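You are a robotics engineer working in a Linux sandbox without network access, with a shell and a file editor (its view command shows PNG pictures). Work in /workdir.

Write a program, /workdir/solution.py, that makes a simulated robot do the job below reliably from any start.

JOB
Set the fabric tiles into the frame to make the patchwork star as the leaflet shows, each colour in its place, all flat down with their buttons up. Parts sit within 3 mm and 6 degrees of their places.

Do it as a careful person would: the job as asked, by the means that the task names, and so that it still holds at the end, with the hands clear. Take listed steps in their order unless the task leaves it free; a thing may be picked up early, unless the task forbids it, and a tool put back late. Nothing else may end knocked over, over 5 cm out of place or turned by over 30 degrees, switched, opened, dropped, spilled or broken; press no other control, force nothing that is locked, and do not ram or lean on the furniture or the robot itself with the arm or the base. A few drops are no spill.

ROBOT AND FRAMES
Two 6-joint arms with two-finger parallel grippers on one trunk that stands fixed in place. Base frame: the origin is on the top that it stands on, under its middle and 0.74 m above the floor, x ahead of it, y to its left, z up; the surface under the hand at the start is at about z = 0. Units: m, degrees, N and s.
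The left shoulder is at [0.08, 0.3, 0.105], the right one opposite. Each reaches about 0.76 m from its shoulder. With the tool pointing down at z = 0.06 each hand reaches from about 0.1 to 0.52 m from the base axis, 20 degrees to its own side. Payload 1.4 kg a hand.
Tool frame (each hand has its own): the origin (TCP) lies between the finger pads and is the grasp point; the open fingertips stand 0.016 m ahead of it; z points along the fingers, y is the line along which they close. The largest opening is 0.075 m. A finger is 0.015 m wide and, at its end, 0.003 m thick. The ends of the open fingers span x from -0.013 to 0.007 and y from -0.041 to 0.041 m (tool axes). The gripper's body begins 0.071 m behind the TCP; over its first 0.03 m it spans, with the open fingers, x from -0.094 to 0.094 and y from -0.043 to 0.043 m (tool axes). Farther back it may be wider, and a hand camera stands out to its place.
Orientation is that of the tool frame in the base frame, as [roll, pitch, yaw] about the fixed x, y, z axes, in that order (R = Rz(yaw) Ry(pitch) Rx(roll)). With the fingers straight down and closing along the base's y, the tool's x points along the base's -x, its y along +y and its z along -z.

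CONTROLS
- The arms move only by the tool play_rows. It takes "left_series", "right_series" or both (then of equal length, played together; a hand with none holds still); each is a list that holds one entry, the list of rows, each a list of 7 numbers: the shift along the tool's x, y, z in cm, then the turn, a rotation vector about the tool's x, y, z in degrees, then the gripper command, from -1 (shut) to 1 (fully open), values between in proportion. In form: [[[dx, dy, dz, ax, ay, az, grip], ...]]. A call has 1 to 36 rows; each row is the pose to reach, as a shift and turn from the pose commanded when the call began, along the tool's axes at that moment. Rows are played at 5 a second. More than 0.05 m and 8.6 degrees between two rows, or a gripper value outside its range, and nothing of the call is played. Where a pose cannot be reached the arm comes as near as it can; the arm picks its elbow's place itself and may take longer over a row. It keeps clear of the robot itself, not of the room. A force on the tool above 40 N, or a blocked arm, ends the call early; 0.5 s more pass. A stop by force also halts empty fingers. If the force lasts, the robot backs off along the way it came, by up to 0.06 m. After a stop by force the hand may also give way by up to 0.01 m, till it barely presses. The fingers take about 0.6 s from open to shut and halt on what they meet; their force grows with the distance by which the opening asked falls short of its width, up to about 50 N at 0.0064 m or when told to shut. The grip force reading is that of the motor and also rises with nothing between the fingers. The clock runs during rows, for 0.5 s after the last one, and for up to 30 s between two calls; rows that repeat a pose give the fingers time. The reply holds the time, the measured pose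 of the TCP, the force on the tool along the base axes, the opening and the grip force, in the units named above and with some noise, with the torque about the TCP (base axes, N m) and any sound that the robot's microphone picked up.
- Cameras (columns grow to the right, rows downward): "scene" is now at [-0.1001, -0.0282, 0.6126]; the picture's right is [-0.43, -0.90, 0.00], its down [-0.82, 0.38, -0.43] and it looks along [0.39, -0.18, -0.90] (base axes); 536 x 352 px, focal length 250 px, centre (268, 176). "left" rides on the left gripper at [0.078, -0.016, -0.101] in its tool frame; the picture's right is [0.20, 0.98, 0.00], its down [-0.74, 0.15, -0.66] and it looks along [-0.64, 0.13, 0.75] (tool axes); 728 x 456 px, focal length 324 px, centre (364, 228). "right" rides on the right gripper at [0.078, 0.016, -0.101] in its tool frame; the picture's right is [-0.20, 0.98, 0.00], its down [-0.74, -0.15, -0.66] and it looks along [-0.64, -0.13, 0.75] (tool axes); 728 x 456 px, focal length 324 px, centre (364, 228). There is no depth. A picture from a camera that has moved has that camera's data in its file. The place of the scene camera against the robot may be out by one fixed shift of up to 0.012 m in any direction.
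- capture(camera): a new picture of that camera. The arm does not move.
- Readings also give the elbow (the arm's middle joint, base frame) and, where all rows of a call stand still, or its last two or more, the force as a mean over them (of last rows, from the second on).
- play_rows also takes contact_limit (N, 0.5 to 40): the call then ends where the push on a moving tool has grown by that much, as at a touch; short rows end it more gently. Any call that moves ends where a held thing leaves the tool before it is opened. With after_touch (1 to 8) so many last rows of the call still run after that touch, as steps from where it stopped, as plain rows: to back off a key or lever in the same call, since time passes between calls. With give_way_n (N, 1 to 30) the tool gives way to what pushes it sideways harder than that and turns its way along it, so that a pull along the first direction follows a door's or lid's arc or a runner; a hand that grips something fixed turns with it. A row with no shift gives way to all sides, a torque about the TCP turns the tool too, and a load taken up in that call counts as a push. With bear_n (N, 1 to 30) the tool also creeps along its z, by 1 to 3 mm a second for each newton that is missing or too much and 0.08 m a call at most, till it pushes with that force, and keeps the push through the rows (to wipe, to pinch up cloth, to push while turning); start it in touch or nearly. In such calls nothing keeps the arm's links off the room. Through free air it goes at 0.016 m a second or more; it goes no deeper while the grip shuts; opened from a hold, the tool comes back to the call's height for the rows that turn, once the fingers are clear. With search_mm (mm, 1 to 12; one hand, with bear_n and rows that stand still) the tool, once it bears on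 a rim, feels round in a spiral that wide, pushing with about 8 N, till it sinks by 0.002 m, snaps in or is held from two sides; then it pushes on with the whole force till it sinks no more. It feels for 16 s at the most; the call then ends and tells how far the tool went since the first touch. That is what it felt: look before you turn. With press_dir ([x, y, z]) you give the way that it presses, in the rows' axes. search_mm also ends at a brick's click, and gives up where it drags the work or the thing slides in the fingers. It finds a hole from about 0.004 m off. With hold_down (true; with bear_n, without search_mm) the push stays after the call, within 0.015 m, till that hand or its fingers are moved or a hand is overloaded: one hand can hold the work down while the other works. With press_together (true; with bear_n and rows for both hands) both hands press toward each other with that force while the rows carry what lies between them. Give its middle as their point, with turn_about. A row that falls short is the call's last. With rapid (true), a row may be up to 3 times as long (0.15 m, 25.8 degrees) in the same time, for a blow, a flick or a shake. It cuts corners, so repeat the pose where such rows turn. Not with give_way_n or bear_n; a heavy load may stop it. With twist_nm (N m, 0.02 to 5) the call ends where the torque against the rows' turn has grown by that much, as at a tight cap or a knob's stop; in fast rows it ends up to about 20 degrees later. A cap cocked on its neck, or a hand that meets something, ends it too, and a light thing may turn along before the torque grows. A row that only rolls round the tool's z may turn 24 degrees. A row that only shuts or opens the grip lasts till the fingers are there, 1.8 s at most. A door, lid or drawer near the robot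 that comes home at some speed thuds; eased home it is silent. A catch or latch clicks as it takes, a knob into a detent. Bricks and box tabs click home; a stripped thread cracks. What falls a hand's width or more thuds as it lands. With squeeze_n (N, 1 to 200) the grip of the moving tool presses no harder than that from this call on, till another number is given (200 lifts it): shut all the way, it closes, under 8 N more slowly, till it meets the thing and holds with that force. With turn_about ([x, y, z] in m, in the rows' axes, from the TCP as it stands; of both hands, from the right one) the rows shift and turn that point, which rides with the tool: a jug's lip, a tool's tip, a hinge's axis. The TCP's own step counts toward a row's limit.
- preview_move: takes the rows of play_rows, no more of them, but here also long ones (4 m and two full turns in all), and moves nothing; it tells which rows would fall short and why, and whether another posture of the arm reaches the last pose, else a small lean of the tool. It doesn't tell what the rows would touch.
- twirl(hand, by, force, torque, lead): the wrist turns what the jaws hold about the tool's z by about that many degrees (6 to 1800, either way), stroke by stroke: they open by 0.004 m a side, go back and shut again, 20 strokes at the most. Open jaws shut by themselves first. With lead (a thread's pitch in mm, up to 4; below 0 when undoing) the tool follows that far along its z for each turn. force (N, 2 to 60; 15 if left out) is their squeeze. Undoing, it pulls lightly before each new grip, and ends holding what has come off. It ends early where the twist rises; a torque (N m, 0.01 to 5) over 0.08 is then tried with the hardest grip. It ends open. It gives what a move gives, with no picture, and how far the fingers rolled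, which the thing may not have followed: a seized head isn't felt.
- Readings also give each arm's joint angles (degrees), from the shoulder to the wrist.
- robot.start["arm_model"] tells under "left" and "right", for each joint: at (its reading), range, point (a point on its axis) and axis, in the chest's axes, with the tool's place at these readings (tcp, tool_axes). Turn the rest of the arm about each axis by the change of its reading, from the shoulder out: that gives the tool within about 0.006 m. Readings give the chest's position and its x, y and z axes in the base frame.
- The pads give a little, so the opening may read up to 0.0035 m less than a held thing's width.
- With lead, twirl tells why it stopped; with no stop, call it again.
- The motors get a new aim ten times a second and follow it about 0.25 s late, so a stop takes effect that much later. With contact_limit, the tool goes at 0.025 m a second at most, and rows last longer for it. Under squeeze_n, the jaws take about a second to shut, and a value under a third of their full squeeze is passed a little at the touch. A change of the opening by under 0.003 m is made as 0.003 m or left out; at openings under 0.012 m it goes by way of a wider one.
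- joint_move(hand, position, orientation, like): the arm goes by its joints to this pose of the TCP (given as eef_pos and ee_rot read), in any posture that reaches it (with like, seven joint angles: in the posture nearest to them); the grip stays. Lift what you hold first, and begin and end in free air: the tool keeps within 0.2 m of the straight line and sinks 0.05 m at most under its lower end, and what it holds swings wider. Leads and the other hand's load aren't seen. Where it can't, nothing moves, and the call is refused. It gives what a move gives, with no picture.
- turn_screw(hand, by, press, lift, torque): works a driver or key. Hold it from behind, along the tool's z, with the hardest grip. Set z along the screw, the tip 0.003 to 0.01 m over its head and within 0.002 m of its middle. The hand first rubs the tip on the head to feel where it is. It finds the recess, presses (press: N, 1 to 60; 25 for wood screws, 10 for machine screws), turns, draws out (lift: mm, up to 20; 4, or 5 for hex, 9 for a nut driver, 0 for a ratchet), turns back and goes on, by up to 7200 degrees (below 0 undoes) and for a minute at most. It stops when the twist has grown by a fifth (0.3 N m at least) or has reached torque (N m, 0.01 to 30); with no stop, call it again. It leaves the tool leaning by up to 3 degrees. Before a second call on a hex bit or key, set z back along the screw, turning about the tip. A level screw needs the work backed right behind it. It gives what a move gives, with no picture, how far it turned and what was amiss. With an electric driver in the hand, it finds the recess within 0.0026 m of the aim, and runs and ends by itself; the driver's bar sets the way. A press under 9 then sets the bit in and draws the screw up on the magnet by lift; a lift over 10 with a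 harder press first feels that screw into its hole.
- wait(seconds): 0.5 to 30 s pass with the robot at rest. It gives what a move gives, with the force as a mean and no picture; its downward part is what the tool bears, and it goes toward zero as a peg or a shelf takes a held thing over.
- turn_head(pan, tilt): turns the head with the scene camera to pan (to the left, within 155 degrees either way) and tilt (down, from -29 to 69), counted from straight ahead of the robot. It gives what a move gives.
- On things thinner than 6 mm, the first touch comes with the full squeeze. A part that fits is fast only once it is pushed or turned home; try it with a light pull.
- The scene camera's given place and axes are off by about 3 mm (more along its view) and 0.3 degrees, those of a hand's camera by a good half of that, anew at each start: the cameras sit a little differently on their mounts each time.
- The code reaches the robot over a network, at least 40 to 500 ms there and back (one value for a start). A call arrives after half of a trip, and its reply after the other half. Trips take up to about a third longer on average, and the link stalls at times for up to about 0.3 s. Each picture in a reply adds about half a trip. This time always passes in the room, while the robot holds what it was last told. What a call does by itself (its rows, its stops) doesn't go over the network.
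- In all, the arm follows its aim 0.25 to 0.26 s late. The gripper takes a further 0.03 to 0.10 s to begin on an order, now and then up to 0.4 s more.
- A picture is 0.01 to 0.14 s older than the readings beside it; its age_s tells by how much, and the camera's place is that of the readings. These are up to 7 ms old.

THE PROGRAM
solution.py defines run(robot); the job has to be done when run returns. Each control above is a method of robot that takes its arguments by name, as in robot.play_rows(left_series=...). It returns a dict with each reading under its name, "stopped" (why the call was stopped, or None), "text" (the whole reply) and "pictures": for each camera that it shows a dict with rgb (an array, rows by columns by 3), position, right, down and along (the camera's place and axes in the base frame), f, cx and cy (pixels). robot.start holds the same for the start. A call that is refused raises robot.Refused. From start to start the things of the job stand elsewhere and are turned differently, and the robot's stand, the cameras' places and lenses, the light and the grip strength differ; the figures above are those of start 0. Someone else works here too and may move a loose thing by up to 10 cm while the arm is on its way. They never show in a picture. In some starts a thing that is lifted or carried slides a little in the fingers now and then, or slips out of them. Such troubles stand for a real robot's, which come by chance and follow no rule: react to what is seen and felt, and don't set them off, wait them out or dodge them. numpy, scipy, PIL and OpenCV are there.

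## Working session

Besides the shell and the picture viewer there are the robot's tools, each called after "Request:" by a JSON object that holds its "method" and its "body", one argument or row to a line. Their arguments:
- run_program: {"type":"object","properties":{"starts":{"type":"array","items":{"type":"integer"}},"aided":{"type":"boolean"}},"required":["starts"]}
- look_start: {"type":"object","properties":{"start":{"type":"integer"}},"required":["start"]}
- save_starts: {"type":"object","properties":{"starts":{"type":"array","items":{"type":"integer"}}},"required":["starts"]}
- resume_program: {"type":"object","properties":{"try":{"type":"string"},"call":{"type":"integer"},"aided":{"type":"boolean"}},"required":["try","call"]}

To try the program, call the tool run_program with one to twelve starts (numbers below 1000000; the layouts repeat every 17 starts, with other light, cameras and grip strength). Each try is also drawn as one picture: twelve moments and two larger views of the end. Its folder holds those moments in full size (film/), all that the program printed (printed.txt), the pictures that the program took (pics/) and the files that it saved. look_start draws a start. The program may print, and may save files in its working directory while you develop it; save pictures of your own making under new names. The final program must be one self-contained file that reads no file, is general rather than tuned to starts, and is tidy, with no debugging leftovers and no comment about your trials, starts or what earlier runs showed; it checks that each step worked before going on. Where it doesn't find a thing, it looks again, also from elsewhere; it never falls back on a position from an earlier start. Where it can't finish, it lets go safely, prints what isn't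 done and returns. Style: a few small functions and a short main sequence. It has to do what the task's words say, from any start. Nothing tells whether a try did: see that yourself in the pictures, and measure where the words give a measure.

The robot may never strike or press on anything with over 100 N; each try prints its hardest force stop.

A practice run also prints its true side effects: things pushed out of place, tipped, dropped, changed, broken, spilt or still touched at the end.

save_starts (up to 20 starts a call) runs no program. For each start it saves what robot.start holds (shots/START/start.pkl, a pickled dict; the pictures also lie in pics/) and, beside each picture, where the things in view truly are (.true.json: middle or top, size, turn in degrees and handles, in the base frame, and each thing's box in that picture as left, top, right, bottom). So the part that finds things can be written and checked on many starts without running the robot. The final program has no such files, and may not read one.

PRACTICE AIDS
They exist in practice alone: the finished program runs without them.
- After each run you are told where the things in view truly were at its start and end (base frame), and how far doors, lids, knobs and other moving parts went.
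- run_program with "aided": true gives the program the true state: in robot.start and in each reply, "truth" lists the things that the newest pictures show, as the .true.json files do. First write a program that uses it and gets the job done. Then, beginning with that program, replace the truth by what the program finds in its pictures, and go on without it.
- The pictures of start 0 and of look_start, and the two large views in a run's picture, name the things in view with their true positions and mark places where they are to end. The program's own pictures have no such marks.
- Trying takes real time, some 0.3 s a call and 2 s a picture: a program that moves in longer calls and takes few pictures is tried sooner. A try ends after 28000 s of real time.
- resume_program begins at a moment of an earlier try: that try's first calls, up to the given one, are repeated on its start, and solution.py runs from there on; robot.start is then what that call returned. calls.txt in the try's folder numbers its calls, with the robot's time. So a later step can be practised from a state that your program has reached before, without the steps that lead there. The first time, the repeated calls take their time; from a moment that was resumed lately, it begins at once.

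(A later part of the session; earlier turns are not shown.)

```bash
cd /workdir; sed -n 128,190p src/e_job.py; cat src/d_arm.py
```

```text
    """The effort of each seat with each way to hold the tile. A hand that leans much can't see the cell."""
    tools = bench.calibration.frame() @ seats(bench, colour)[1][:, None] @ holds
    return np.where((tilt(tools) > 157 * DEG) & (tools[..., 2, 0] < 0.2), arm.effort(tools), np.inf)


def grasp_efforts(bench, arm, colour, T):
    """For each grasp, the effort of picking a tile up and seating it, or of setting it down on the way.
    Fingers that close across a narrow tile may catch its edge, and neither may come down on the table."""
    shape, tips = SHAPES[colour], np.concatenate(gripper_solids(T @ GRASPS, OPEN)[:2], -2)
    across = 1.5 * (GRASPS[:, :3, 1] @ shape.planes[0, :3]) ** 4 * (shape.planes[0, 3] < OPEN / 2)
    across[tips[..., 2].min(1) < apply(T, shape.hull)[:, 2].min() - 0.002] = np.inf
    seating = seating_efforts(bench, arm, colour, GRASPS).min(0)
    return arm.effort(T @ GRASPS) + across + np.minimum(seating, 6 + 10 * (np.pi - tilt(GRASPS)) ** 2)


# ---------------------------------------------------------------- finding tiles

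# Where a hand looks round its foot: azimuth, reach, and the hand's turn.
SWEEP = [(0, 0.42, 0), (35, 0.44, 0), (70, 0.36, 0), (90, 0.2, 80), (35, 0.16, 80), (-20, 0.16, 80), (-75, 0.18, 80),
         (-40, 0.4, 0)]


def loose_spots(bench, view, colour):
    """Where loose tiles of the colour seem to lie on the table, the likeliest first."""
    seated = [apply(place, SHAPES[colour].middle) for place in bench.places(colour, filled=True).values()]
    middle = bench.table_middle
    return [spot for _, spot in sorted(tile_spots(view, colour), key=lambda found: -found[0])
            if spot[0] > 0 and spot[1] < middle + 0.6 and furniture_gap(spot, middle) > 0.02
            and norm(spot) > 0.055 and (abs(abs(spot) - arm_foot(1)) > [0.04, 0.105, 1]).any()
            and all(norm((spot - other)[:2]) > 0.025 for other in seated)]


def survey(bench):
    """Yields views of the whole table: first the head's, then the hands'."""
    yield bench.overview()
    for arm in sorted(bench.arms, key=lambda arm: -arm.side * arm.table_middle):
        for azimuth, reach, turn in SWEEP:
            point = arm_foot(arm.side) + reach * rot("z", arm.side * azimuth * DEG)[:, 0]
            point[1] = np.clip(point[1], arm.table_middle - 0.52, arm.table_middle + 0.52)
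            with suppress(Trouble):
                bench.clear_for(arm)
                view = look_at(arm, point, arm.side * turn, lean=10, height=0.14)
                keep("sweep", view)
                yield view


def sightings(bench, colour):
    """Yields places to look for a tile of the colour, and notes those of the other colours for later."""
    for view in chain(survey(bench), survey(bench)):
        for other, leads in bench.leads.items():
            leads += [spot for spot in loose_spots(bench, view, other) if all(norm(spot - lead) > 0.03 for lead in leads)
                      and norm((spot - view.camera[:3, 3])[:2]) < 1.5 * view.camera[2, 3]]
        while bench.leads[colour]:
            yield bench.leads[colour].pop(0)


def measure(bench, arm, colour, spot, view):
    """The tile at a spot, from one view if that is plain, else from three; None if there is none."""
    in_frame = abs(apply(inv(bench.calibration.frame()), spot)[:2]).max() < FRAME_HALF
    views, ground = [view], 0.013 if in_frame else 0.005
    tiles = [find_tile(views, colour, spot, ground, FLAT)]
    if tiles[0].share < 0.78 or tiles[0].support < 12 or not tiles[0].level:
        views += [look_at(arm, spot, turn, lean=10) for turn in (-60, 60)]
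# ---------------------------------------------------------------- moving an arm

OPEN = 0.023
TRAVEL_HEIGHT = 0.06
PARKED = np.array([15, -15, 35, -20, 0, 0]) * DEG
MIDWAY = np.array([0, 12, 8, -20, 0, 0]) * DEG
RUN_UP = np.array([0.8, 0.8, 1.3, 2, 2, 2]) * DEG
LEEWAY = np.array([[5, 0, 0], [0, 5, -8], [-5, 0, -8], [0, -5, -8]]) * 1e-3

# Balls round the left hand's camera, palm and wrist, in the tool's axes; the right hand mirrors them.
HAND_BALLS = np.array([[0.088, -0.02, -0.108, 0.028], [-0.005, 0.03, -0.085, 0.018], [-0.005, -0.03, -0.085, 0.018],
                       [-0.06, 0.022, -0.09, 0.035], [-0.06, -0.022, -0.09, 0.035], [-0.044, 0.0, -0.17, 0.05]])
WRIST_MOTOR = np.array([0, 0, 0, 0, 0, 0.035])


def friction(q):
    """How far each joint trails its aim."""
    return np.array([0.38, 0.6 + 1.05 * np.sin(max(q[1], -0.2)), 0.7, 0.48, 0.5, 0.5]) * DEG


def straight(start, end, step):
    """The poses along a straight way, after its start."""
    change = twist(inv(start) @ end)
    count = int((norm(change[:3]) + 0.1 * norm(change[3:])) / step) + 1
    return list(start @ from_twist(np.linspace(0, 1, count + 1)[1:, None] * change))


def furniture_gap(points, table_middle):
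    """How far points lie off the wall, the leaflet and the stack of fabric beside it."""
    if table_middle is None:
        return np.full(points.shape[:-1], np.inf)
    x, y, z = np.moveaxis(points - [0, table_middle, 0], -1, 0)
    leaflet = np.maximum(0.9 * (0.535 + z / 2 - x), abs(y) - 0.235)
    return np.min([y + 0.59, leaflet, np.max([0.585 - x, y + 0.28, z - 0.115], 0)], 0)


class Arm:
    """One arm: q holds its joints' readings, aim the joint angles that were last commanded,
    and load, while it holds a tile, that tile's colour and its pose in the tool's axes."""

    def __init__(self, robot, name, calibration):
        self.robot, self.name, self.calibration = robot, name, calibration
        self.side = 1 if name == "left" else -1
        self.balls = HAND_BALLS * [1, self.side, 1, 1]
        self.opening, self.load, self.parked, self.table_middle = OPEN, None, False, None
        self.tried, self.gauged = [], False
        self.read(robot.start)
        self.mount = inv(forward(self.side, self.q)) @ camera_pose(robot.start["pictures"][name])
        self.aim, self.lead = self.q, np.zeros(6)

    def read(self, reply):
        self.q = read_joints(self.name, self.side, reply)
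        self.gap, self.posture = reply[self.name + "_finger_gap"], reply[self.name + "_joint angles"]

    def call(self, control, **arguments):
        try:
            return control(**arguments)
        except self.robot.Refused as refusal:
            raise Trouble(refusal) from None

    @property
    def tool(self):
        return self.calibration.tool(self)

    def solids(self):
        """Boxes round the arm's links and its hand."""
        cube, chain = np.mgrid[-1:2:2, -1:2:2, -1:2:2].reshape(3, -1).T, arm_chain(self.side, self.q)
        links = [np.vstack([a + 0.035 * cube, b + 0.035 * cube]) for a, b in zip(chain, chain[1:])]
        hand = np.vstack([self.underside(), *(ball[:3] + 0.8 * ball[3] * cube for ball in self.balls)])
        return links + [apply(self.tool, hand)]

    def underside(self):
        """The corners of the fingertips and of what they hold, in the tool's axes."""
        held = [apply(self.load[1], SHAPES[self.load[0]].hull)] if self.load else []
        return np.vstack([finger[:4] for finger in gripper_solids(pose(), self.gap)[:2]] + held)

    def joints_for(self, T):
        """What the joints read when the tool truly has this pose, or each of many."""
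        q = inverse(self.side, np.asarray(T))
        return q - self.calibration.joint_errors(self.side, q - self.calibration.joint_errors(self.side, q))

    def room(self, T):
        """How far the hand keeps off the boards, the frame, the robot itself and the furniture."""
        balls, fingers = apply(T, self.balls[:, :3]), np.concatenate(gripper_solids(T, OPEN)[:2], -2)
        x, y, z = np.moveaxis(balls, -1, 0)
        beside_frame = abs(apply(inv(self.calibration.frame()), balls)[..., :2]).max(-1) - FRAME_HALF
        hand_gaps = [z - 0.014, np.maximum(z - 0.034, beside_frame), np.hypot(x + z / 4, y) - 0.05,
                     np.hypot(x - 0.06, y - 0.3 * self.side) - 0.052, self.side * y + 0.2,
                     furniture_gap(balls, self.table_middle) - WRIST_MOTOR]
        finger_gaps = [(abs(fingers - arm_foot(self.side)) - [0.032, 0.096, 0.06]).max(-1),
                       np.maximum(norm(fingers[..., :2], axis=-1) - 0.05, fingers[..., 2] - 0.06),
                       furniture_gap(fingers, self.table_middle)]
        return np.minimum((np.min(hand_gaps, 0) - self.balls[:, 3]).min(-1), np.min(finger_gaps, (0, -1)))

    def effort(self, T):
        """How awkward each tool pose is; infinite where the arm can't take it or come to it from above."""
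        q, room = self.joints_for(T), self.room(T)
        possible = in_range(q) & in_range(self.joints_for(shifted(T, 0.025 * UP))) & (room > 0)
        effort = 8 * (np.pi - tilt(T)) ** 2 + (q[..., 1] - 0.4) ** 2 + 0.1 * q[..., 5] ** 2 + 0.04 * q[..., 5] ** 4
        return np.where(possible, effort + 2 * np.exp(-abs(room) / 0.012), np.inf)

    def raised(self, T):
        """The pose at a height safe for travel, leaning and shifted outward as far as the arm needs that."""
        T = shifted(T, max(TRAVEL_HEIGHT - apply(T, self.underside())[:, 2].min(), 0) * UP)
        outward = unit((T[:3, 3] - arm_foot(self.side)) * [1, 1, 0])
        lean, shift = np.mgrid[0:40 * DEG:DEG, 0:0.05:0.01].reshape(2, -1)
        options = pose(Rotation.from_rotvec(np.outer(lean, np.cross(outward, UP))).as_matrix() @ T[:3, :3],
                       T[:3, 3] + np.outer(shift, outward))
        costs = lean + 10 * shift + 30 * np.maximum(0.02 - self.room(options), 0)
        return options[np.where(in_range(self.joints_for(options)), costs, np.inf).argmin()]

    def way_to(self, T):
        """The poses that rise, swing over to a pose where there is room, and come down to it."""
        start, end = self.raised(self.tool), self.raised(T)
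        first, last = inverse(self.side, start), inverse(self.side, end)
        shares = np.linspace(0, 1, int((abs(last - first) / [5, 5, 5, 7, 7, 7]).max() / DEG) + 2)[1:, None]
        direct, ways = first + shares * (last - first), []
        for detour in (0, 0.3, 0.6, 1):
            joints = direct + detour * np.sin(np.pi * shares) * (MIDWAY - direct) * [0, 1, 1, 1, 1, 0]
            way = [self.raised(forward(self.side, q)) for q in joints]
            cramped = np.maximum(0.04 - self.room(np.array(way)), 0) ** 2
            ways.append((cramped.sum() + 0.0002 * detour, way))
            if ways[0][0] == 0:
                break
        return straight(self.tool, start, 0.012) + min(ways, key=lambda way: way[0])[1] + straight(end, T, 0.012)

    def allows(self, T, way):
        """Whether the robot would move to a pose; if a way is given, along it and with leeway for lining up."""
        if way is None:
            aims, final = self.aims_along(self.way_to(T)), []
        else:
            aims, final = self.aims_along(self.way_to(shifted(T, -0.031 * way))), [*self.joints_for(shifted(T, LEEWAY))]
            for short in (shifted(T, -0.025 * way), shifted(T, -0.015 * way)):
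                final.append(self.joints_for(short) - self.run_up(short, way) * (RUN_UP + DEG))
        aims = np.clip(aims[::len(aims) // 29 + 1] + aims[-1:] + final, *JOINT_RANGE)
        return "fall short" not in self.call(self.robot.preview_move, **self.rows(aims))["text"]

    def choose(self, poses, costs, approach=lambda T: None):
        """The number of the cheapest pose that the robot would move to. Those like ones tried before cost more."""
        def like(T):
            return np.exp(-(norm((poses - T) * [1, 1, 1, 15], axis=(1, 2)) / 0.35) ** 2)

        costs = costs + sum(map(like, self.tried)) ** 2
        for _ in range(40):
            k = costs.argmin()
            if np.isinf(costs[k]):
                break
            if self.allows(poses[k], approach(poses[k])):
                self.tried.append(poses[k])
                return k
            costs = costs + 3 * like(poses[k])
        raise Trouble("the arm can't get there")

    def rows(self, aims):
        """The rows that lead through the aims; their turns count on past half a turn."""
        origin, moves = inv(forward(self.side, self.aim)), [np.zeros(6)]
        for aim in aims:
            move = twist(origin @ forward(self.side, aim)) * np.repeat([100, 1 / DEG], 3)
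            other_way = move - np.r_[0, 0, 0, 360 * unit(move[3:])]
            moves.append(min(move, other_way, key=lambda option: norm(option - moves[-1])))
        return {self.name + "_series": [[[*move.tolist(), 2 * self.opening / 0.075 - 1] for move in moves[1:]]]}

    def play(self, aims, **options):
        """Runs through a list of aims, in as many rows and calls as that takes."""
        aims, steps = list(np.clip(aims, *JOINT_RANGE)), []
        for before, aim in zip([self.aim] + aims, aims):
            change = twist(inv(forward(self.side, before)) @ forward(self.side, aim))
            count = int(max(norm(change[:3]) / 0.046, norm(change[3:]) / (8 * DEG))) + 1
            steps += list(np.linspace(before, aim, count + 1)[1:])
        for first in range(0, len(steps), 36):
            reply = self.call(self.robot.play_rows, **self.rows(steps[first:first + 36]), **options)
            self.read(reply)
            self.aim, self.parked = steps[first:first + 36][-1], False
            if reply["stopped"] or "out of reach" in reply["text"]:
                self.aim = self.q
                raise Trouble(reply["stopped"] or "a pose was out of reach")

    def aims_along(self, path):
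        """The aims that lead through tool poses, each joint's ahead of it by its friction."""
        aims, aim, at = [], self.aim, self.joints_for(self.tool)
        for q in self.joints_for(path):
            moving = abs(q - at) > 0.12 * DEG
            aim = np.where(moving, q + np.sign(q - at) * (friction(q) + Calibration.BACKLASH), aim)
            at = np.where(moving, q, at)
            aims.append(aim)
        return aims + [aim]

    def follow(self, path):
        self.play(self.aims_along(path))

    def travel(self, T):
        self.follow(self.way_to(T))

    def park(self):
        """Folds the arm out of the way. The last bit goes by the joints, after which the aim is known exactly."""
        for _ in range(0 if self.parked else 3):
            with suppress(Trouble):
                goal = self.raised(forward(self.side, PARKED * [self.side, 1, 1, 1, 1, 1]))
                self.travel(goal)
                T = forward(self.side, self.joints_for(goal))
                angles = Rotation.from_matrix(T[:3, :3]).as_euler("xyz", degrees=True)
                self.read(self.call(self.robot.joint_move, hand=self.name, position=T[:3, 3].tolist(),
                                    orientation=angles.tolist(), like=self.posture))
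                self.aim, self.parked = self.joints_for(goal), True
                return

    def run_up(self, T, way):
        """The direction in which each joint turns when the tool goes on from a pose along a way."""
        ahead = self.joints_for(shifted(T, 0.01 * way)) - self.joints_for(T)
        return np.sign(ahead + 0.3 * DEG * np.array([1, 1, 1, -1, -1, 1]))

    def align(self, T, way, wanted, within):
        """Brings the tool from about T to the pose that wanted() tells after each look, ready to go on
        along a way. Every try takes the same run-up, so that friction holds each joint back alike."""
        self.travel(shifted(T, -0.008 * way))
        signs = self.run_up(T, way)
        lead = drag = signs * friction(self.q)
        for weight in (0.9, 0.7, 0.5, 0.5, 0.5):
            aim = self.joints_for(T) + lead
            self.play([aim - 2 * drag - signs * RUN_UP] * 2 + [aim - k / 4 * signs * RUN_UP for k in (3, 2, 1, 0, 0)])
            T = wanted()
            self.lead = self.aim - self.joints_for(self.tool)
            lead = lead + weight * (self.lead - lead)
            debug("align", mm(inv(self.tool) @ T), (self.aim - self.q) / DEG)
            if norm(twist(inv(self.tool) @ T) * [1, 1, 0.15, 0, 0, 0.04]) < within:
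                break
        return T

    def creep(self, start, end):
        """Goes slowly on after an alignment."""
        self.play(self.joints_for(straight(start, end, 0.0022) + [end]) + self.lead)

    def touch(self, start, way, distance):
        """Creeps on till the tool stays behind its aim because it rests on something,
        which is expected at about this distance. Gives how far it got."""
        give, T = 0.0015 + 0.008 * norm((start[:3, 3] - arm_foot(self.side))[:2]), start
        for goal in distance + give * np.arange(1.7, 7):
            before, T = T, shifted(start, goal * way)
            self.creep(before, T)
            got = (self.tool - start)[:3, 3] @ way
            debug("touch %.1f got %.1f" % (goal * 1000, got * 1000), mm(inv(T) @ self.tool), _ST["last"][self.name + "_wrist_force"])
            if got < goal - give:
                return got
        raise Trouble("nothing was felt under the hand")

    def wiggle(self):
        """Circles the soft wrist, which works a pressed tile off a rib and into its cell."""
        phases = np.arange(12)[:, None] * np.pi / 3
        circle = np.sin(phases * [0, 0, 0, 1, 1, 0.75] + [0, 0, 0, 0, np.pi / 2, 0]) * [0, 0, 0, 2.5, 2.5, 3] * DEG
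        self.play([*(self.aim + circle), self.aim, self.aim])

    def grip(self, opening):
        """Eases off what the hand presses on, then moves the fingers."""
        self.play([self.q + 0.4 * (self.aim - self.q)])
        self.opening = opening
        self.play([self.aim] * 2, squeeze_n=20)

    def look(self):
        picture = self.robot.capture(camera=self.name)["pictures"][self.name]
        return View(picture, self.calibration.camera(self)).without(gripper_solids(self.tool, self.gap), 5)
```

```bash
cd /workdir && cat src/c_tile.py
```

```text
# ---------------------------------------------------------------- colours
# A hue is (log red/blue, log green^2/(red*blue)), evened out for brightness: shadows hardly change it.
# Each surface has the two ends of its range of hues, and how far it strays from that range.

HUES = {"red": (0.48, -0.22, 1.1, -0.8, 0.08), "teal": (-0.4, 0.5, -0.9, 1.0, 0.13),
        "yellow": (1.15, 0.62, 1.8, 1.1, 0.10), "cream": (0.26, 0.075, 0.32, 0.09, 0.04),
        "blue": (-0.2, -0.07, -0.67, -0.16, 0.065), "wood": (0.52, 0.14, 0.82, 0.14, 0.05),
        "board": (0.02, 0.004, 0.1, 0.014, 0.04), "floor": (0.29, -0.025, 0.42, -0.025, 0.035)}


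def hue_of(rgb):
    red, green, blue = np.moveaxis(np.log(rgb + 3), -1, 0)
    red = np.where(rgb[..., 0] > 248, np.maximum(red, 1.6 * green - 0.6 * blue), red)
    hue = np.stack([red - blue, 2 * green - red - blue], -1) * (0.65 + np.maximum(rgb[..., 1:2], 80) / 430)
    hue[..., 0] -= np.interp(rgb[..., 1], [45, 100, 140, 190], [0.11, 0.04, 0.035, 0])
    return hue


def hue_miss(hue, name):
    """The way from a surface's range of hues to each hue."""
    a, b = np.reshape(np.float32(HUES[name][:4]), (2, 2))
    return hue - a - np.clip((hue - a) @ (b - a) / ((b - a) @ (b - a)), 0, 1)[..., None] * (b - a)


def colour_cast(view):
    """How far the hues of the boards, the table and the frame's floor lie from their usual ones."""
    pixels = np.mgrid[0:view.rgb.shape[1]:5, 0:view.rgb.shape[0]:5].T
    spots, rgb = view.on_plane(pixels, 0), view.rgb[::5, ::5]
    useful = (view.clear[::5, ::5] > 0) & (abs(spots[..., 0] - 0.26) < 0.26) & (rgb.min(-1) > 35) & (rgb.max(-1) < 245)
    misses = (hue_of(rgb[useful])[:, None] - [[0.07, 0.01], [0.58, 0.14], [0.34, -0.02]]).reshape(-1, 2)
    cast = np.zeros(2)
    for width in (0.1, 0.1, 0.07, 0.07, 0.05, 0.05):
        weights = np.exp(-0.5 * ((misses - cast) ** 2).sum(1) / width ** 2)
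        cast = weights @ misses / (weights.sum() + 10)
    return cast.astype(np.float32)


def colour_maps(view):
    """For each surface, how likely each pixel shows it."""
    rgb = cv2.GaussianBlur(view.rgb, (0, 0), 0.8)
    hue, grain = hue_of(rgb) - colour_cast(view), 1.5 / (rgb.min(-1) + 3)
    odds = {name: (1 + (hue_miss(hue, name) ** 2).sum(-1) / (6 * (stray ** 2 + grain ** 2))) ** -4
            for name, (*_, stray) in HUES.items()}
    total = sum(odds.values()) + 1e-4
    return {name: value / total for name, value in odds.items()}


# ---------------------------------------------------------------- tiles
# A tile's origin lies on its underside, under the button.

CELL = 0.046
FRAME_HALF = 0.105
FRAME_FLOOR = 0.010
THICKNESS = 0.012
HEIGHT = 0.024
INRADIUS = 1 - 0.5 ** 0.5


class Prism:
    """A convex prism whose sides face the given ways (degrees), all at one distance from its axis."""

    def __init__(self, ways, distance, heights, roundings):
        sides = np.array([rot("z", way * DEG)[:, 0] for way in ways])
        before = np.roll(sides, 1, 0)
        ring = distance * (sides + before) / (1 + (sides * before).sum(1, keepdims=True))
        low, high = ring + heights[0] * UP, ring + heights[1] * UP
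        self.corners = np.vstack([low, high])
        self.planes = np.c_[np.vstack([sides, UP, -UP]), [distance] * len(sides) + [heights[1], -heights[0]]]
        faces, edges = [high, low[::-1]], []
        for k, side in enumerate(before):
            faces.append(np.array([low[k - 1], low[k], high[k], high[k - 1]]))
            edges += [(low[k - 1], low[k], side, -UP, roundings[0]), (high[k - 1], high[k], UP, side, roundings[1]),
                      (low[k] + 0.002 * UP, high[k] - 0.003 * UP, side, sides[k], 0)]
        self.edges = np.array([np.r_[point, one, other, rounding] for a, b, one, other, rounding in edges
                               for point in midpoints(a, b, 0.004)])
        self.patches = np.vstack([patches(face, 0.002 + distance / 9) for face in faces])

    def hides(self, points, eye):
        """Which points it hides from the eye, or nearly so."""
        ahead = points[:, None] + unit(eye - points)[:, None] * np.arange(0.003, 0.05, 0.0015)[:, None]
        return (ahead @ self.planes[:, :3].T < self.planes[:, 3] + 0.0012).all(2).any(1)


def midpoints(a, b, spacing):
    count = max(round(norm(b - a) / spacing), 1)
    return a + (b - a) * (np.arange(count)[:, None] + 0.5) / count


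def patches(face, spacing):
    """Small patches that cover a face: their middles, and their normals times their areas."""
    middle, rows = face.mean(0), []
    for a, b in zip(face - middle, np.roll(face, -1, 0) - middle):
        count = int(norm(np.cross(a, b)) / 2 / spacing ** 2) + 2
        k = np.arange(count)[:, None] + 0.5
        points = middle + np.sqrt(k / count) * (a + (b - a) * (0.618 * k % 1))
        rows += [np.r_[point, np.cross(a, b) / 2 / count] for point in points]
    return rows


BUTTON = Prism(np.arange(0, 360, 18), 0.007, (0.014, HEIGHT), (0.001, 0.0015))


class Shape(Prism):
    """The padded body of a tile, 2 mm smaller all round than its cell."""

    def __init__(self, ways, cells):
        super().__init__(ways, cells * CELL - 0.002, (0, THICKNESS), (0.002, 0.003))
        self.turns = pose(rot("z", np.array(ways if len(ways) == 4 else [0]) * DEG))
        self.hull = np.vstack([self.corners, BUTTON.corners[20::4]])
        self.radius = norm(self.corners[:, :2], axis=1).max()
        self.middle = self.corners.mean(0)
        self.plateau = self.corners[len(ways):] - 0.001 * UP
        self.top = self.patches[self.patches[:, 5] > 0, :3]
        self.tipped = np.array([rot("y", angle * DEG) @ rot("z", -way * DEG) for way in ways for angle in (88, 112, 155)])
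        self.edges = self.edges[norm(self.edges[:, :2], axis=1) < self.radius - 0.004]


SQUARE, TRIANGLE = (0, 90, 180, 270), (45, 180, 270)
SHAPES = {"red": Shape(SQUARE, 1), "teal": Shape(TRIANGLE, INRADIUS), "yellow": Shape(TRIANGLE, INRADIUS),
          "cream": Shape(TRIANGLE, INRADIUS * 2 ** 0.5), "blue": Shape(SQUARE, 0.5)}


def star_pattern():
    """Each colour's places in the frame, in the order of the leaflet's steps."""
    near, far = 1 - INRADIUS, 1 + INRADIUS
    first = {"red": (0, 0, 0), "teal": (far, near, -90), "yellow": (far, -near, 0),
             "cream": (1 + 2 * INRADIUS, 0, -45), "blue": (1.5, 1.5, 0)}
    return {colour: [quarter @ pose(rot("z", turn * DEG), (x * CELL, y * CELL, FRAME_FLOOR))
                     for quarter in SHAPES["red"].turns[:4 if x else 1]]
            for colour, (x, y, turn) in first.items()}


PLACES = star_pattern()


# ---------------------------------------------------------------- seeing a tile

def visible_edges(view, T, prism, other):
    """Points on a prism's edges, their outward normals in the picture, whether each is a crease
    rather than part of the outline, and how far upward the face inside of it looks."""
    corner, one, two, rounding = np.split(prism.edges, [3, 6, 9], 1)
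    eye, up = apply(inv(T), view.camera[:3, 3]), T[2, :3]
    sight = unit(eye - corner)
    facing = np.array([(one * sight).sum(1), (two * sight).sum(1)])
    crease = (facing.min(0) > 0.25) & (abs((one - two) @ up) > 0.5) & (rounding[:, 0] > 0)
    outline = (facing.min(0) < 0) & (facing.max(0) >= 0)
    first = np.where(crease, one @ up > two @ up, facing[0] > facing[1])[:, None]
    inner, outer = np.where(first, one, two), np.where(first, two, one)
    along = unit(np.cross(inner, outer))
    bulge = unit(np.where(crease[:, None], 0.25 * inner + outer, np.cross(along, sight)))
    points = corner + rounding * (bulge - one - two)
    pixels = view.project(apply(T, points))
    step = unit(view.project(apply(T, points + 1e-3 * along)) - pixels)
    seen = (crease | outline) & (abs((along * sight).sum(1)) < 0.85) & ~other.hides(points, eye)
    seen &= sample(view.clear, pixels[None])[0] > 0.99
    return points[seen], np.c_[-step[:, 1], step[:, 0]][seen], crease[seen], (inner @ up)[seen]


def colour_step(strips, by_shade):
    """For strips of colours that run outward, how far each sample is like the inside."""
    inside, outside = strips[:, 1:5].mean(1), strips[:, -5:-1].mean(1)
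    step, shade = inside - outside, unit(inside + outside)
    step = np.where(by_shade[:, None], shade, step - 0.85 * shade * (step * shade).sum(1, keepdims=True))
    return (strips * unit(step)[:, None]).sum(2)


def tile_edges(view, colour, T, reach):
    parts = visible_edges(view, T, SHAPES[colour], BUTTON), visible_edges(view, T, BUTTON, SHAPES[colour])
    points, normals, crease, upward = map(np.concatenate, zip(*parts))
    if not len(points):
        return points, normals, normals, crease
    pixels, on_button = view.project(apply(T, points)), np.arange(len(points)) >= len(parts[0][0])
    offsets = np.arange(-reach - 1.5, reach + 1.6, 0.5)
    at = pixels[:, None] + normals[:, None] * offsets[:, None]
    aside = normals[:, None, ::-1] * [1, -1] * np.where(on_button, 0.8, 1.6)[:, None, None]

    def strips(image):
        return np.mean([sample(image, at + k * aside) for k in range(-2, 3)], 0)

    inside = np.where(on_button[:, None], strips(view.colours["wood"]), strips(view.colours[colour]))
    if reach > 3:
        shift, strength = peaks(inside[:, :-6] - inside[:, 6:], offsets[3:-3])
        weights = (strength > 0.25) * np.where(upward > 0.4, 1, 0.15) * ~crease
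    else:
        likeness = colour_step(strips(view.rgb), crease)
        shift, strength = peaks(likeness[:, :-4] - likeness[:, 4:], offsets[2:-2])
        weights = (strength > 3) * np.where(upward > 0.4, inside[:, :4].mean(1) > 0.3, 0.4) * np.where(crease, 0.3, 1)
    global _E; _E = crease, upward, on_button, shift, strength
    return points, normals, pixels + normals * shift[:, None], weights


def tile_evidence(view, colour):
    """A function that tells, for many poses, how many pixels a tile there would explain."""
    own, other, odd = (cv2.GaussianBlur(image * view.clear, (0, 0), 1.5) for image in
                       (view.colours[colour], 1 - view.colours[colour], view.colours[colour] + (1 - view.colours["wood"]) / 2))
    middles, areas = np.split(SHAPES[colour].patches.astype(np.float32), 2, 1)
    middles = np.vstack([middles, np.float32([0, 0, 0.019])])
    ring = rot("z", np.arange(8) * np.pi / 4)[:, 0, :2] * 0.005

    def evidence(poses):
        local = (inv(view.camera) @ poses).astype(np.float32)
        points, normals = apply(local, middles), areas @ local[:, :3, :3].swapaxes(1, 2)
        scale = view.focal / np.maximum(points[..., 2:], 0.02)
        pixels = points[..., :2] * scale + view.centre.astype(np.float32)
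        body, button = pixels[:, :-1], pixels[:, -1:]
        in_front = np.clip(1 - 3 * (unit(points[:, -1]) * local[:, :3, 2]).sum(1), 0, 1)
        hidden = in_front[:, None] * np.clip(2.5 - norm((body - button) / scale[:, -1:], axis=2) / 0.004, 0, 1)
        sizes = np.maximum(-np.einsum("npi,npi->np", points[:, :-1], normals), 0) * scale[:, :-1, 0] ** 3 / view.focal
        lit = np.clip(poses[:, 2, :3] @ unit(areas).T, 0.15, 0.8)
        total = (sizes * (1 - hidden) * (sample(own, body) - lit * sample(other, body))).sum(1)
        amiss = sample(odd, button + ring * scale[:, -1:]).mean(1)
        return total - in_front * amiss * np.pi * (0.008 * scale[:, -1, 0]) ** 2

    return evidence


def spread_of(across, height, lean, turn):
    return np.diag([across, across, height, lean * DEG, lean * DEG, turn * DEG]) ** 2


class Tile:
    """A tile fitted to a view near a prior pose: its pose, how uncertain that is, and how well it fits."""

    def __init__(self, view, colour, prior, spread):
        sight = np.r_[unit(apply(inv(prior), view.camera[:3, 3])), 0, 0, 0]
        across, evidence = np.eye(6) - 0.9 * np.outer(sight, sight), tile_evidence(view, colour)
        loose = across @ inv(inv(spread) + inv(spread_of(0.004, 0.004, 3, 6))) @ across

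        def score(twists, step):
            return evidence(prior @ from_twist(twists)) - 8 * (twists @ inv(loose) * twists).sum(1)

        start = prior @ from_twist(search(score, np.zeros((1, 6)), loose, 7))
        nearer = start @ pose(p=0.002 * unit(sight[:3] * [1, 1, 0]))
        trials = [fit_edges(view, partial(tile_edges, view, colour), T, prior, spread, reaches)
                  for T, reaches in ((start, (8, 5, 3, 3)), (start, (3, 3, 3)), (nearer, (3, 3, 3)))]
        self.pose, information, fits = max(trials, key=lambda trial: trial[2].mean())
        self.colour, self.shape, self.spread = colour, SHAPES[colour], inv(0.3 * information + inv(spread))
        face = self.shape.patches[:, 5].clip(0).sum() * view.scale(self.pose[:3, 3]) ** 2
        self.share, self.cover = fits.mean(), evidence(self.pose[None])[0] / face
        self.support = (fits.sum() - 0.5 * (~fits).sum()) * max(self.cover, 0)
        self.seen = self.cover > 0.1 or self.share > 0.6 and self.cover > -0.1
        self.level, self.tipped = tilt(self.pose) < 5 * DEG, tilt(self.pose) > 55 * DEG

    @property
    def resting(self):
        """The pose, without a tilt that is too small to be believed."""
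        T = self.pose
        return pose(rot("z", np.arctan2(T[1, 0], T[0, 0])), T[:3, 3] + THICKNESS * (T[:3, 2] - UP)) if self.level else T

    def lies_at(self, place):
        corners = self.shape.hull
        return norm(apply(inv(place) @ self.pose @ self.shape.turns, corners) - corners, axis=2).max(1).min() < 0.005

    def refit(self, view):
        return Tile(view, self.colour, self.pose, self.spread + spread_of(0.0012, 0.0008, 0.5, 0.5))


FLAT = np.eye(3)[None]
SLOPING = rot("y", 22 * DEG) @ rot("z", np.arange(8) * 45 * DEG)


def find_tile(views, colour, point, ground, rests):
    """The tile near a point that best explains the views, if it rests in about one of the given ways."""
    shape, found = SHAPES[colour], []
    turns = (rot("z", np.arange(0, 360, 12) * DEG)[:, None] @ rests).reshape(-1, 3, 3)
    places = point - turns @ shape.middle
    places[:, 2] = ground - (turns[:, 2] @ shape.hull.T).min(1)
    poses, evidences = pose(turns, places), [tile_evidence(view, colour) for view in views]
    for step in (0.009, 0.005, 0.003, 0.0015):
        trials = shifted(poses[:, None], step * np.mgrid[-1:2, -1:2, 0:1].reshape(3, -1).T)
        scores = sum(evidence(trials.reshape(-1, 4, 4)) for evidence in evidences).reshape(len(poses), -1)
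        poses = trials[np.arange(len(poses)), scores.argmax(1)][np.argsort(-scores.max(1))[:15 + len(poses) // 2]]
    while len(poses) and len(found) < 2 + len(rests):
        tiles = [Tile(views[0], colour, poses[0], spread_of(0.005, 0.005, 3 if rests is FLAT else 9, 9))]
        for view in views[1:]:
            tiles.append(tiles[-1].refit(view))
        tiles[-1].support, tiles[-1].share = np.mean([(tile.support, tile.share) for tile in tiles], 0)
        found.append(tiles[-1])
        alike = np.einsum("nij,kij->nk", poses[:, :3, :3], (poses[0] @ shape.turns)[:, :3, :3]).max(1)
        poses = poses[alike < 1 + 2 * np.cos(25 * DEG)]
    return max(found, key=lambda tile: tile.support)


# ---------------------------------------------------------------- seeing the table

GRID_STEP = 0.003
GRID = np.moveaxis(np.mgrid[-0.03:0.62:GRID_STEP, -0.8:0.8:GRID_STEP, 0.017:0.018], 0, -1)[:, :, 0]


def from_above(view, *names):
    """How likely each point of the table's grid is seen to show one of these surfaces."""
    return sample(sum(view.colours[name] for name in names) * view.clear, view.project(GRID))


def tile_spots(view, colour):
    """The places where a tile of this colour seems to lie, each with how much it does so."""
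    size, seen = SHAPES[colour].planes[0, 3] / GRID_STEP, from_above(view, colour)
    if colour == "cream":
        seen *= np.clip((sample(view.brightness, view.project(GRID)) - 60) / 30, 0, 1)
    blobs = cv2.GaussianBlur(seen, (0, 0), 0.6 * size) - cv2.GaussianBlur(seen, (0, 0), 2.5 * size)
    tops = (blobs > 0.25) & (blobs == cv2.dilate(blobs, np.ones((2 * int(size) + 3,) * 2)))
    return list(zip(blobs[tops], GRID[tops]))


def frame_spots(view):
    """Yields the x, y and turn of what looks like the frame's wooden rim round its floor, the likeliest first."""
    inside, wood = from_above(view, "floor", *SHAPES), from_above(view, "wood")
    square, yaws, matches = np.moveaxis(np.mgrid[-50:51, -50:51], 0, -1) * GRID_STEP, np.arange(-45, 45, 2) * DEG, []
    for yaw in yaws:
        reach = abs(square @ rot("z", yaw)[:2, :2]).max(-1)
        bands = (reach > 0.07) & (reach < 0.09), (reach > 0.092) & (reach < FRAME_HALF)
        matches.append(np.prod([cv2.filter2D(image, -1, band / band.sum(), borderType=cv2.BORDER_CONSTANT)
                                for image, band in zip((inside, wood), bands)], 0).ravel())
    match, spots = np.max(matches, 0), GRID.reshape(-1, 3)[:, :2]
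    while match.max() > 0.25:
        k = match.argmax()
        global _M; _M = match.max()
        yield *spots[k], yaws[np.argmax(matches, 0)[k]]
        match[norm(spots - spots[k], axis=1) < 0.14] = 0
```

```bash
cd /workdir && cat src/a_geom.py src/b_view.py src/cc_frame.py
```

```text
"""Sets the fabric tiles into the frame to make the patchwork star of the leaflet."""
from contextlib import suppress
from copy import copy
from functools import cached_property, partial
from itertools import chain, islice

import cv2
import numpy as np
from numpy.linalg import inv, norm
from scipy.spatial.transform import Rotation

DEG = np.pi / 180
UP = np.array([0.0, 0.0, 1.0])


class Trouble(Exception):
    """A step didn't work."""


# ---------------------------------------------------------------- poses

def rot(axis, angle):
    i, j = {"x": (1, 2), "y": (2, 0), "z": (0, 1)}[axis]
    R = np.zeros(np.shape(angle) + (3, 3))
    R[..., i, i] = R[..., j, j] = np.cos(angle)
    R[..., i, j], R[..., j, i], R[..., 3 - i - j, 3 - i - j] = -np.sin(angle), np.sin(angle), 1
    return R


def pose(R=np.eye(3), p=(0, 0, 0)):
    T = np.zeros((R[..., 0] + p).shape[:-1] + (4, 4))
    T[..., :3, :3], T[..., :3, 3], T[..., 3, 3] = R, p, 1
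    return T


def apply(T, points):
    """The points as one pose, or each of many, carries them."""
    return np.asarray(points) @ T[..., :3, :3].swapaxes(-1, -2) + (T[:3, 3] if T.ndim == 2 else T[..., None, :3, 3])


def shifted(T, by):
    return pose(T[..., :3, :3], T[..., :3, 3] + by)


def from_twist(v):
    return pose(Rotation.from_rotvec(v[..., 3:]).as_matrix(), v[..., :3])


def twist(T):
    """The shift and the rotation vector of a pose."""
    return np.r_[T[:3, 3], Rotation.from_matrix(T[:3, :3]).as_rotvec()]


def unit(v):
    return v / (norm(v, axis=-1, keepdims=True) + 1e-12)


def tilt(T):
    return np.arccos(np.clip(T[..., 2, 2], -1, 1))


def jacobian(function, x, steps):
    """The pose function(x) and how it changes, in its own axes, along each of the steps."""
    T = function(x)
    changes = inv(T) @ np.array([function(x + 1e-6 * step) for step in steps])
    return T, changes[:, [0, 1, 2, 2, 0, 1], [3, 3, 3, 1, 2, 0]].T / 1e-6


# ---------------------------------------------------------------- the arms' geometry
# Joints: azimuth, shoulder, elbow, wrist pitch, wrist yaw, roll. side is 1 (left) or -1 (right).

FINGERS_DOWN = np.diag([-1.0, 1.0, -1.0])
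WRIST_TO_TCP = np.array([0.044, 0.0, 0.1663])
JOINT_RANGE = np.array([[-145, -85, -68, -176, -86, -117], [145, 115, 84.5, -2.5, 86, 117]]) * DEG
JOINT_MARGIN = np.array([3, 3, 3, 2.5, 3, 7]) * DEG


def arm_foot(side):
    return np.array([0.06, 0.3 * side, 0.0])


def arm_chain(side, q):
    """The places of foot, shoulder, elbow, forearm's end and wrist."""
    s, c = np.sin(np.cumsum(q[1:4])), np.cos(np.cumsum(q[1:4]))
    out = np.cumsum([0, 0.02, 0.264 * s[0], 0.245 * c[1] + 0.06 * s[1], -0.074 * s[2]])
    up = np.cumsum([0, 0.105, 0.264 * c[0], 0.06 * c[1] - 0.245 * s[1], -0.074 * c[2]])
    return arm_foot(side) + np.array([out * np.cos(q[0]), out * np.sin(q[0]), up]).T


def forward(side, q):
    R = rot("z", q[0]) @ rot("y", q[1] + q[2] + q[3]) @ rot("x", q[4]) @ rot("z", q[5]) @ FINGERS_DOWN
    return pose(R, arm_chain(side, q)[-1] + R @ WRIST_TO_TCP)


def inverse(side, T):
    """The joint angles for one tool pose or many, whether in range or not."""
    x, y, z = np.moveaxis(T[..., :3, 3] - T[..., :3, :3] @ WRIST_TO_TCP - arm_foot(side), -1, 0)
    M = rot("z", -np.arctan2(y, x)) @ T[..., :3, :3] @ FINGERS_DOWN
    pitch = np.arctan2(M[..., 0, 2], M[..., 2, 2])
    out, up = np.hypot(x, y) - 0.02 + 0.074 * np.sin(pitch), z - 0.105 + 0.074 * np.cos(pitch)
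    a, b = 0.264, np.hypot(0.245, 0.06)
    d = np.clip(np.hypot(out, up), 0.02, a + b - 1e-6)
    shoulder = np.arctan2(out, up) - np.arccos((a * a + d * d - b * b) / (2 * a * d))
    elbow = np.pi - np.arccos((a * a + b * b - d * d) / (2 * a * b)) - np.arctan2(0.245, 0.06)
    return np.stack([np.arctan2(y, x), shoulder, elbow, pitch - shoulder - elbow,
                     np.arcsin(np.clip(-M[..., 1, 2], -1, 1)), np.arctan2(M[..., 1, 0], M[..., 1, 1])], -1)


def in_range(q):
    return ((q > JOINT_RANGE[0] + JOINT_MARGIN) & (q < JOINT_RANGE[1] - JOINT_MARGIN)).all(-1)


def read_joints(name, side, reply):
    """The joint angles that best agree with both the joints' and the tool's readings."""
    a = reply[name + "_joint angles"]
    q = np.array([-side * a[0], a[1], a[3] - 90, a[4] - 90, side * (a[5] - 90), side * a[6]]) * DEG
    turn = Rotation.from_euler("xyz", reply[name + "_ee_rot"], degrees=True).as_matrix()
    T, J = jacobian(lambda x: forward(side, x), q, np.eye(6))
    weights = np.array([4.0, 4.0, 4.0, 0.7, 0.7, 0.7]) ** 2
    miss = twist(inv(T) @ pose(turn, reply[name + "_eef_pos"]))
    return q + np.linalg.solve(J.T * weights @ J + np.eye(6), J.T * weights @ miss)


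FINGER = np.array([[0.005, 0, 0.016], [-0.003, 0, 0.016], [0.005, 0.003, 0.016], [-0.003, 0.003, 0.016],
                   [0.003, 0.009, -0.004], [-0.016, 0, 0.0], [-0.043, 0, -0.025], [-0.07, 0, -0.05],
                   [-0.065, 0.03, -0.066], [0.0, 0, -0.055], [0.0, 0.023, -0.055], [-0.03, 0.026, -0.071],
                   [-0.03, 0, -0.071]])
PALM = np.array([[x, y, z] for x in (-0.09, -0.022) for y in (-0.046, 0.046) for z in (-0.1, -0.064)])


def gripper_solids(tool, gap):
    finger = FINGER + [0, gap / 2, 0]
    return [apply(tool, part) for part in (finger, finger * [1, -1, 1], PALM)]


# ---------------------------------------------------------------- pictures

class View:
    """A picture, the pose of its camera, and which of its pixels the robot doesn't hide."""

    def __init__(self, picture, camera):
        self.rgb = picture["rgb"].astype(np.float32)
        self.camera, self.focal = camera, picture["f"]
        self.centre = np.array([picture["cx"], picture["cy"]]) - 0.5
        self.clear = np.zeros(self.rgb.shape[:2], np.float32)
        self.clear[3:-3, 3:-3] = 1

    def without(self, solids, margin):
        """The view with these solids, and so many pixels round them, left out."""
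        view = copy(self)
        view.clear = self.clear.copy()
        for solid in solids:
            if apply(inv(self.camera), solid)[:, 2].max() > 0.02:
                hull = cv2.convexHull(np.clip(self.project(solid), -9000, 9000).round().astype(np.int32))
                cv2.fillConvexPoly(view.clear, hull, 0)
                cv2.polylines(view.clear, [hull], True, 0, 2 * margin + 1)
        return view

    def project(self, points):
        local = apply(inv(self.camera), points)
        return local[..., :2] / np.maximum(local[..., 2:], 0.005) * self.focal + self.centre

    def on_plane(self, pixels, height):
        xy = (np.asarray(pixels) - self.centre) / self.focal
        rays = np.concatenate([xy, np.ones_like(xy[..., :1])], -1) @ self.camera[:3, :3].T
        return self.camera[:3, 3] + rays * (height - self.camera[2, 3]) / np.minimum(rays[..., 2:], -0.01)

    def scale(self, points):
        """Pixels per metre at the points."""
        return self.focal / np.maximum(apply(inv(self.camera), points)[..., 2], 0.005)

    @cached_property
    def brightness(self):
        return cv2.GaussianBlur(self.rgb @ np.float32([0.5, 0.4, 0.1]), (0, 0), 0.7)

    @cached_property
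    def colours(self):
        return colour_maps(self)


def camera_pose(picture):
    axes = np.c_[picture["right"], picture["down"], picture["along"]]
    return pose(Rotation.from_matrix(axes).as_matrix(), picture["position"])


def sample(image, pixels):
    """The image's values at an array of pixels of shape (rows, columns, 2)."""
    return cv2.remap(image, pixels.astype(np.float32), None, cv2.INTER_LINEAR)


def peaks(response, offsets):
    """Where each row of the response is highest, between samples, and how high."""
    rows, j = np.arange(len(response)), response[:, 1:-1].argmax(1) + 1
    before, top, after = response[rows, j - 1], response[rows, j], response[rows, j + 1]
    part = np.clip(0.5 * (after - before) / np.maximum(2 * top - before - after, 1e-6), -1, 1)
    return offsets[j] + part * (offsets[1] - offsets[0]), top * (top >= np.maximum(before, after))


def fit_edges(view, measure, start, prior, spread, reaches):
    """Fits a pose to the edges that measure(pose, reach) finds, held to a prior pose.

    Gives the pose, the information that the edges hold on it, and which of them fit."""
    T, stiffness = start, inv(spread)
    for reach in reaches:
        points, normals, found, weights = measure(T, reach)
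        if len(points) < 8:
            return T, np.zeros((6, 6)), np.zeros(1, bool)
        for _ in range(3):
            misses = [((view.project(apply(T @ from_twist(step), points)) - found) * normals).sum(1)
                      for step in np.vstack([np.zeros(6), 1e-6 * np.eye(6)])]
            miss, slopes = misses[0], (np.array(misses[1:]) - misses[0]) / 1e-6
            trusted = slopes * weights / (1 + (miss / (0.3 * reach)) ** 2)
            information = trusted @ slopes.T
            pull = trusted @ miss + stiffness @ twist(inv(prior) @ T)
            T = T @ from_twist(-np.linalg.solve(information + stiffness, pull))
    return T, information, (abs(miss) < 1.3) & (weights > 0)


def search(score, trials, spread, rounds=12):
    """Breeds the vector with the best score(vectors, step) from first trials, in ever smaller steps."""
    random = np.random.default_rng(0)
    for step in 0.78 ** np.arange(rounds):
        best = trials[np.argsort(-score(trials, step))[:int(8 + 40 * step)]]
        changes = random.multivariate_normal(0 * trials[0], spread, 240, check_valid="ignore")
        trials = np.vstack([best, random.choice(best, len(changes)) + step * changes])
    return best[0]


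# ---------------------------------------------------------------- seeing the frame

RIB_TOP, RIM_TOP = 0.0152, 0.0172
RIB, RIM_INSIDE, RIM_OUTSIDE = range(3)


def frame_lines():
    """Points along the ribs' crests and the rim's edges, the way across each, and its kind."""
    lines = [((CELL, -0.085, RIB_TOP), (CELL, 0.085, RIB_TOP), RIB, 40),
             ((CELL + 0.008, 0.008, RIB_TOP), (CELL + 0.037, 0.037, RIB_TOP), RIB, 10),
             ((CELL + 0.037, -0.037, RIB_TOP), (CELL + 0.008, -0.008, RIB_TOP), RIB, 10),
             ((0.09075, -0.085, RIM_TOP), (0.09075, 0.085, RIM_TOP), RIM_INSIDE, 30),
             ((FRAME_HALF, -0.1, RIM_TOP), (FRAME_HALF, 0.1, RIM_TOP), RIM_OUTSIDE, 30)]
    rows = [np.r_[R @ point, R @ unit(np.cross(np.subtract(b, a), UP)), kind]
            for R in (rot("z", k * np.pi / 2) for k in range(4))
            for a, b, kind, count in lines for point in np.linspace(a, b, count)]
    rows = np.array(rows)
    return rows[:, :3], rows[:, 3:6], rows[:, 6]


FRAME_POINTS, FRAME_ACROSS, FRAME_KINDS = frame_lines()


def frame_edges(view, T, reach):
    points, across = apply(T, FRAME_POINTS), FRAME_ACROSS @ T[:3, :3].T
    pixels = view.project(points)
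    along = unit(view.project(points + 1e-3 * np.cross(across, T[:3, 2])) - pixels)
    normals = np.c_[along[:, 1], -along[:, 0]]
    offsets = np.arange(-reach, reach + 0.1, 0.5)

    def slope(aside):
        at = pixels[:, None] + normals[:, None] * (offsets + aside[:, None])[..., None]
        return sample(view.brightness, at + normals[:, None] / 2) - sample(view.brightness, at - normals[:, None] / 2)

    half_rib = 0.0014 * view.scale(points) * (FRAME_KINDS == RIB)
    rise, fall = slope(-half_rib), -slope(half_rib)
    ridge = np.where(np.minimum(rise, fall) > 0, 2 * rise * fall / (abs(rise + fall) + 1e-6), 0)
    shift, strength = peaks(np.where((FRAME_KINDS == RIB)[:, None], ridge, rise), offsets)
    faces_away = ((view.camera[:3, 3] - points) * across).sum(1) < -0.003
    seen = (sample(view.clear, pixels[None])[0] > 0.99) & (faces_away | (FRAME_KINDS != RIM_OUTSIDE))
    found = pixels + normals * shift[:, None]
    return FRAME_POINTS[seen], normals[seen], found[seen], 1.0 * (strength[seen] > 2.5)


def seated_edges(view, T, reach, colour, place):
    """The edges of a tile that lies in the frame, as far as they stand above its ribs."""
    points, normals, found, weights = tile_edges(view, colour, T @ place, reach)
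    above = points[:, 2] > THICKNESS - 0.0015
    return apply(place, points[above]), normals[above], found[above], 0.1 * weights[above]


def search_frame(view, seated, prior, spread):
    """The frame's rough pose, from its ribs and the colours of the tiles in it."""
    ridges = cv2.morphologyEx(np.log(view.brightness + 10), cv2.MORPH_TOPHAT, np.ones((13, 13)))
    layers = [(np.clip(ridges, 0, 0.6), FRAME_POINTS[FRAME_KINDS == RIB][::2])]
    for colour in dict(seated):
        tops = [apply(place, SHAPES[colour].top[::3]) for its, place in seated if its == colour]
        layers.append((0.3 * view.colours[colour], np.vstack(tops)))

    def score(twists, step):
        blur, poses, total = 1.5 + 4.5 * step, prior @ from_twist(twists), 0
        for image, points in layers:
            image = cv2.GaussianBlur(image * view.clear, (0, 0), blur) - cv2.blur(image * view.clear, (int(10 * blur),) * 2)
            total = total + sample(image, view.project(apply(poses, points))).sum(1)
        return total

    trials = np.random.default_rng(1).multivariate_normal(np.zeros(6), spread, 5000, check_valid="ignore")
    return prior @ from_twist(search(score, trials, 0.5 ** 2 * spread))


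def fit_frame(view, seated, prior, spread):
    """The frame's pose in a view. seated lists the colours and places of the tiles in it."""
    start = search_frame(view, seated, prior, spread) if np.trace(spread[:3, :3]) > 0.003 ** 2 else prior
    bare = view.without([apply(start @ place, SHAPES[colour].plateau) for colour, place in seated], 1)

    def edges(T, reach):
        parts = [frame_edges(bare, T, reach)] + [seated_edges(view, T, reach, *tile) for tile in seated]
        return map(np.concatenate, zip(*parts))

    return fit_edges(view, edges, start, prior, spread, (8, 5, 3, 2))


def agreement(view, T, filled):
    """How much of a frame in this pose shows the colours that it should."""
    right, seen = 0, 1
    for colour, places in PLACES.items():
        for k, place in enumerate(places):
            full = (colour, k) in filled
            pixels = view.project(apply(T @ place, SHAPES[colour].top * [0.9, 0.9, full]))[None]
            clear = sample(view.clear, pixels)
            right += (clear * sample(view.colours[colour if full else "floor"], pixels)).sum()
            seen += clear.sum()
    return right / seen


# ---------------------------------------------------------------- calibration

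class Calibration:
    """A Kalman filter on each arm's errors (joint zeros, sag, camera mount) and the frame's place."""

    ARM_SPREAD = np.r_[[2.5 * DEG] * 6, 0.3 * DEG, 0.4 * DEG, 0.007, 0.007, 0.0011, 0.0011, 0.0018, [0.15 * DEG] * 3]
    SAG = np.array([0.25 * DEG, 0.5 * DEG, -0.02, -0.015])
    BACKLASH = np.array([0.18, 0.06, 0.0, 0.06, 0.09, 0.05]) * DEG
    PLAY = np.diag([0.0005] * 3 + [0.15 * DEG] * 3) ** 2
    PART = {1: slice(3, 19), -1: slice(19, 35)}

    def __init__(self):
        self.state = np.zeros(35)
        self.spread = np.diag(np.r_[np.ones(3), self.ARM_SPREAD, self.ARM_SPREAD] ** 2)

    def guess_frame(self, x, y, yaw):
        self.state[:3] = x, y, yaw + np.pi / 2 * round((self.state[2] - yaw) / (np.pi / 2))
        self.spread[:3], self.spread[:, :3] = 0, 0
        self.spread[:3, :3] = np.diag([0.01, 0.01, 2.5 * DEG]) ** 2

    def frame(self, state=None):
        x, y, yaw = (self.state if state is None else state)[:3]
        return pose(rot("z", yaw), (x, y, 0))

    def joint_errors(self, side, q, state=None):
        own = (self.state if state is None else state)[self.PART[side]]
        angles = q.copy()
        angles[..., 1:4] = np.cumsum(q[..., 1:4], -1) + [0, np.pi / 2, 0]
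        return own[:6] + np.r_[0, self.SAG + own[6:10], 0] * np.sin(angles)

    def tool(self, arm, state=None):
        slack = self.BACKLASH * np.clip((arm.aim - arm.q) / (0.2 * DEG), -1, 1)
        return forward(arm.side, arm.q + self.joint_errors(arm.side, arm.q, state) - slack)

    def camera(self, arm, state=None):
        own = (self.state if state is None else state)[self.PART[arm.side]]
        return self.tool(arm, state) @ arm.mount @ from_twist(own[10:])

    def frame_from(self, arm, state):
        return jacobian(lambda x: inv(self.camera(arm, x)) @ self.frame(x), state, np.eye(len(state)))

    def match(self, arm, view, filled, doubt):
        """Fits the frame to a view, allowing that the arm's errors have changed by this share of their spread."""
        drift = np.r_[0.0002, 0.0002, 0.1 * DEG, 0.02 * self.ARM_SPREAD, 0.02 * self.ARM_SPREAD]
        drift[self.PART[arm.side]] += doubt * self.ARM_SPREAD
        P, seated = self.spread + np.diag(drift ** 2), [(colour, PLACES[colour][k]) for colour, k in sorted(filled)]
        expected, J = self.frame_from(arm, self.state)
        T, information, fits = fit_frame(view, seated, view.camera @ expected, J @ P @ J.T + self.PLAY)
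        debug("frame %.2f of %d, %.2f" % (fits.mean(), len(fits), agreement(view, T, filled)), mm(inv(view.camera @ expected) @ T), "WIDE" * (doubt > 0))
        return fits.mean() - 0.15 * doubt, T, information, P

    def update(self, arm, view, filled):
        """Learns from the frame in a hand's view. Gives the frame's pose in the camera's axes, or None."""
        matches = [self.match(arm, view, filled, 0)]
        if matches[0][0] < 0.58:
            matches.append(self.match(arm, view, filled, 0.25))
        share, T, information, P = max(matches, key=lambda match: match[0])
        if share < 0.58 and share * agreement(view, T, filled) < 0.22:
            return None
        seen, state = inv(view.camera) @ T, self.state
        noise = inv(information + np.eye(6)) + self.PLAY
        for _ in range(3):
            expected, J = self.frame_from(arm, state)
            gain = P @ J.T @ inv(J @ P @ J.T + noise)
            state = self.state + gain @ (twist(inv(expected) @ seen) + J @ (state - self.state))
        P = P - gain @ J @ P
        self.state, self.spread = state, (P + P.T) / 2
        return seen

    def touched(self, arm, seen, fingertips):
        """Learns where the camera sits on the hand from fingertips that rest on the floor of the frame as seen."""
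        def height(state):
            return apply(inv(self.camera(arm, state) @ seen) @ self.tool(arm, state), fingertips)[:, 2].min()

        slopes = np.array([height(self.state + 1e-6 * step) - height(self.state) for step in np.eye(35)]) / 1e-6
        gain = self.spread @ slopes / (slopes @ self.spread @ slopes + 0.0003 ** 2)
        miss = FRAME_FLOOR - height(self.state)
        debug("GAUGE %s %.2f" % (arm.name, miss * 1000), (gain * miss)[self.PART[arm.side]][10:13] * 1000)
        if abs(miss) > 0.005:
            raise Trouble("the fingertips don't rest on the frame's floor")
        self.state, self.spread = self.state + gain * miss, self.spread - np.outer(gain, slopes @ self.spread)
```

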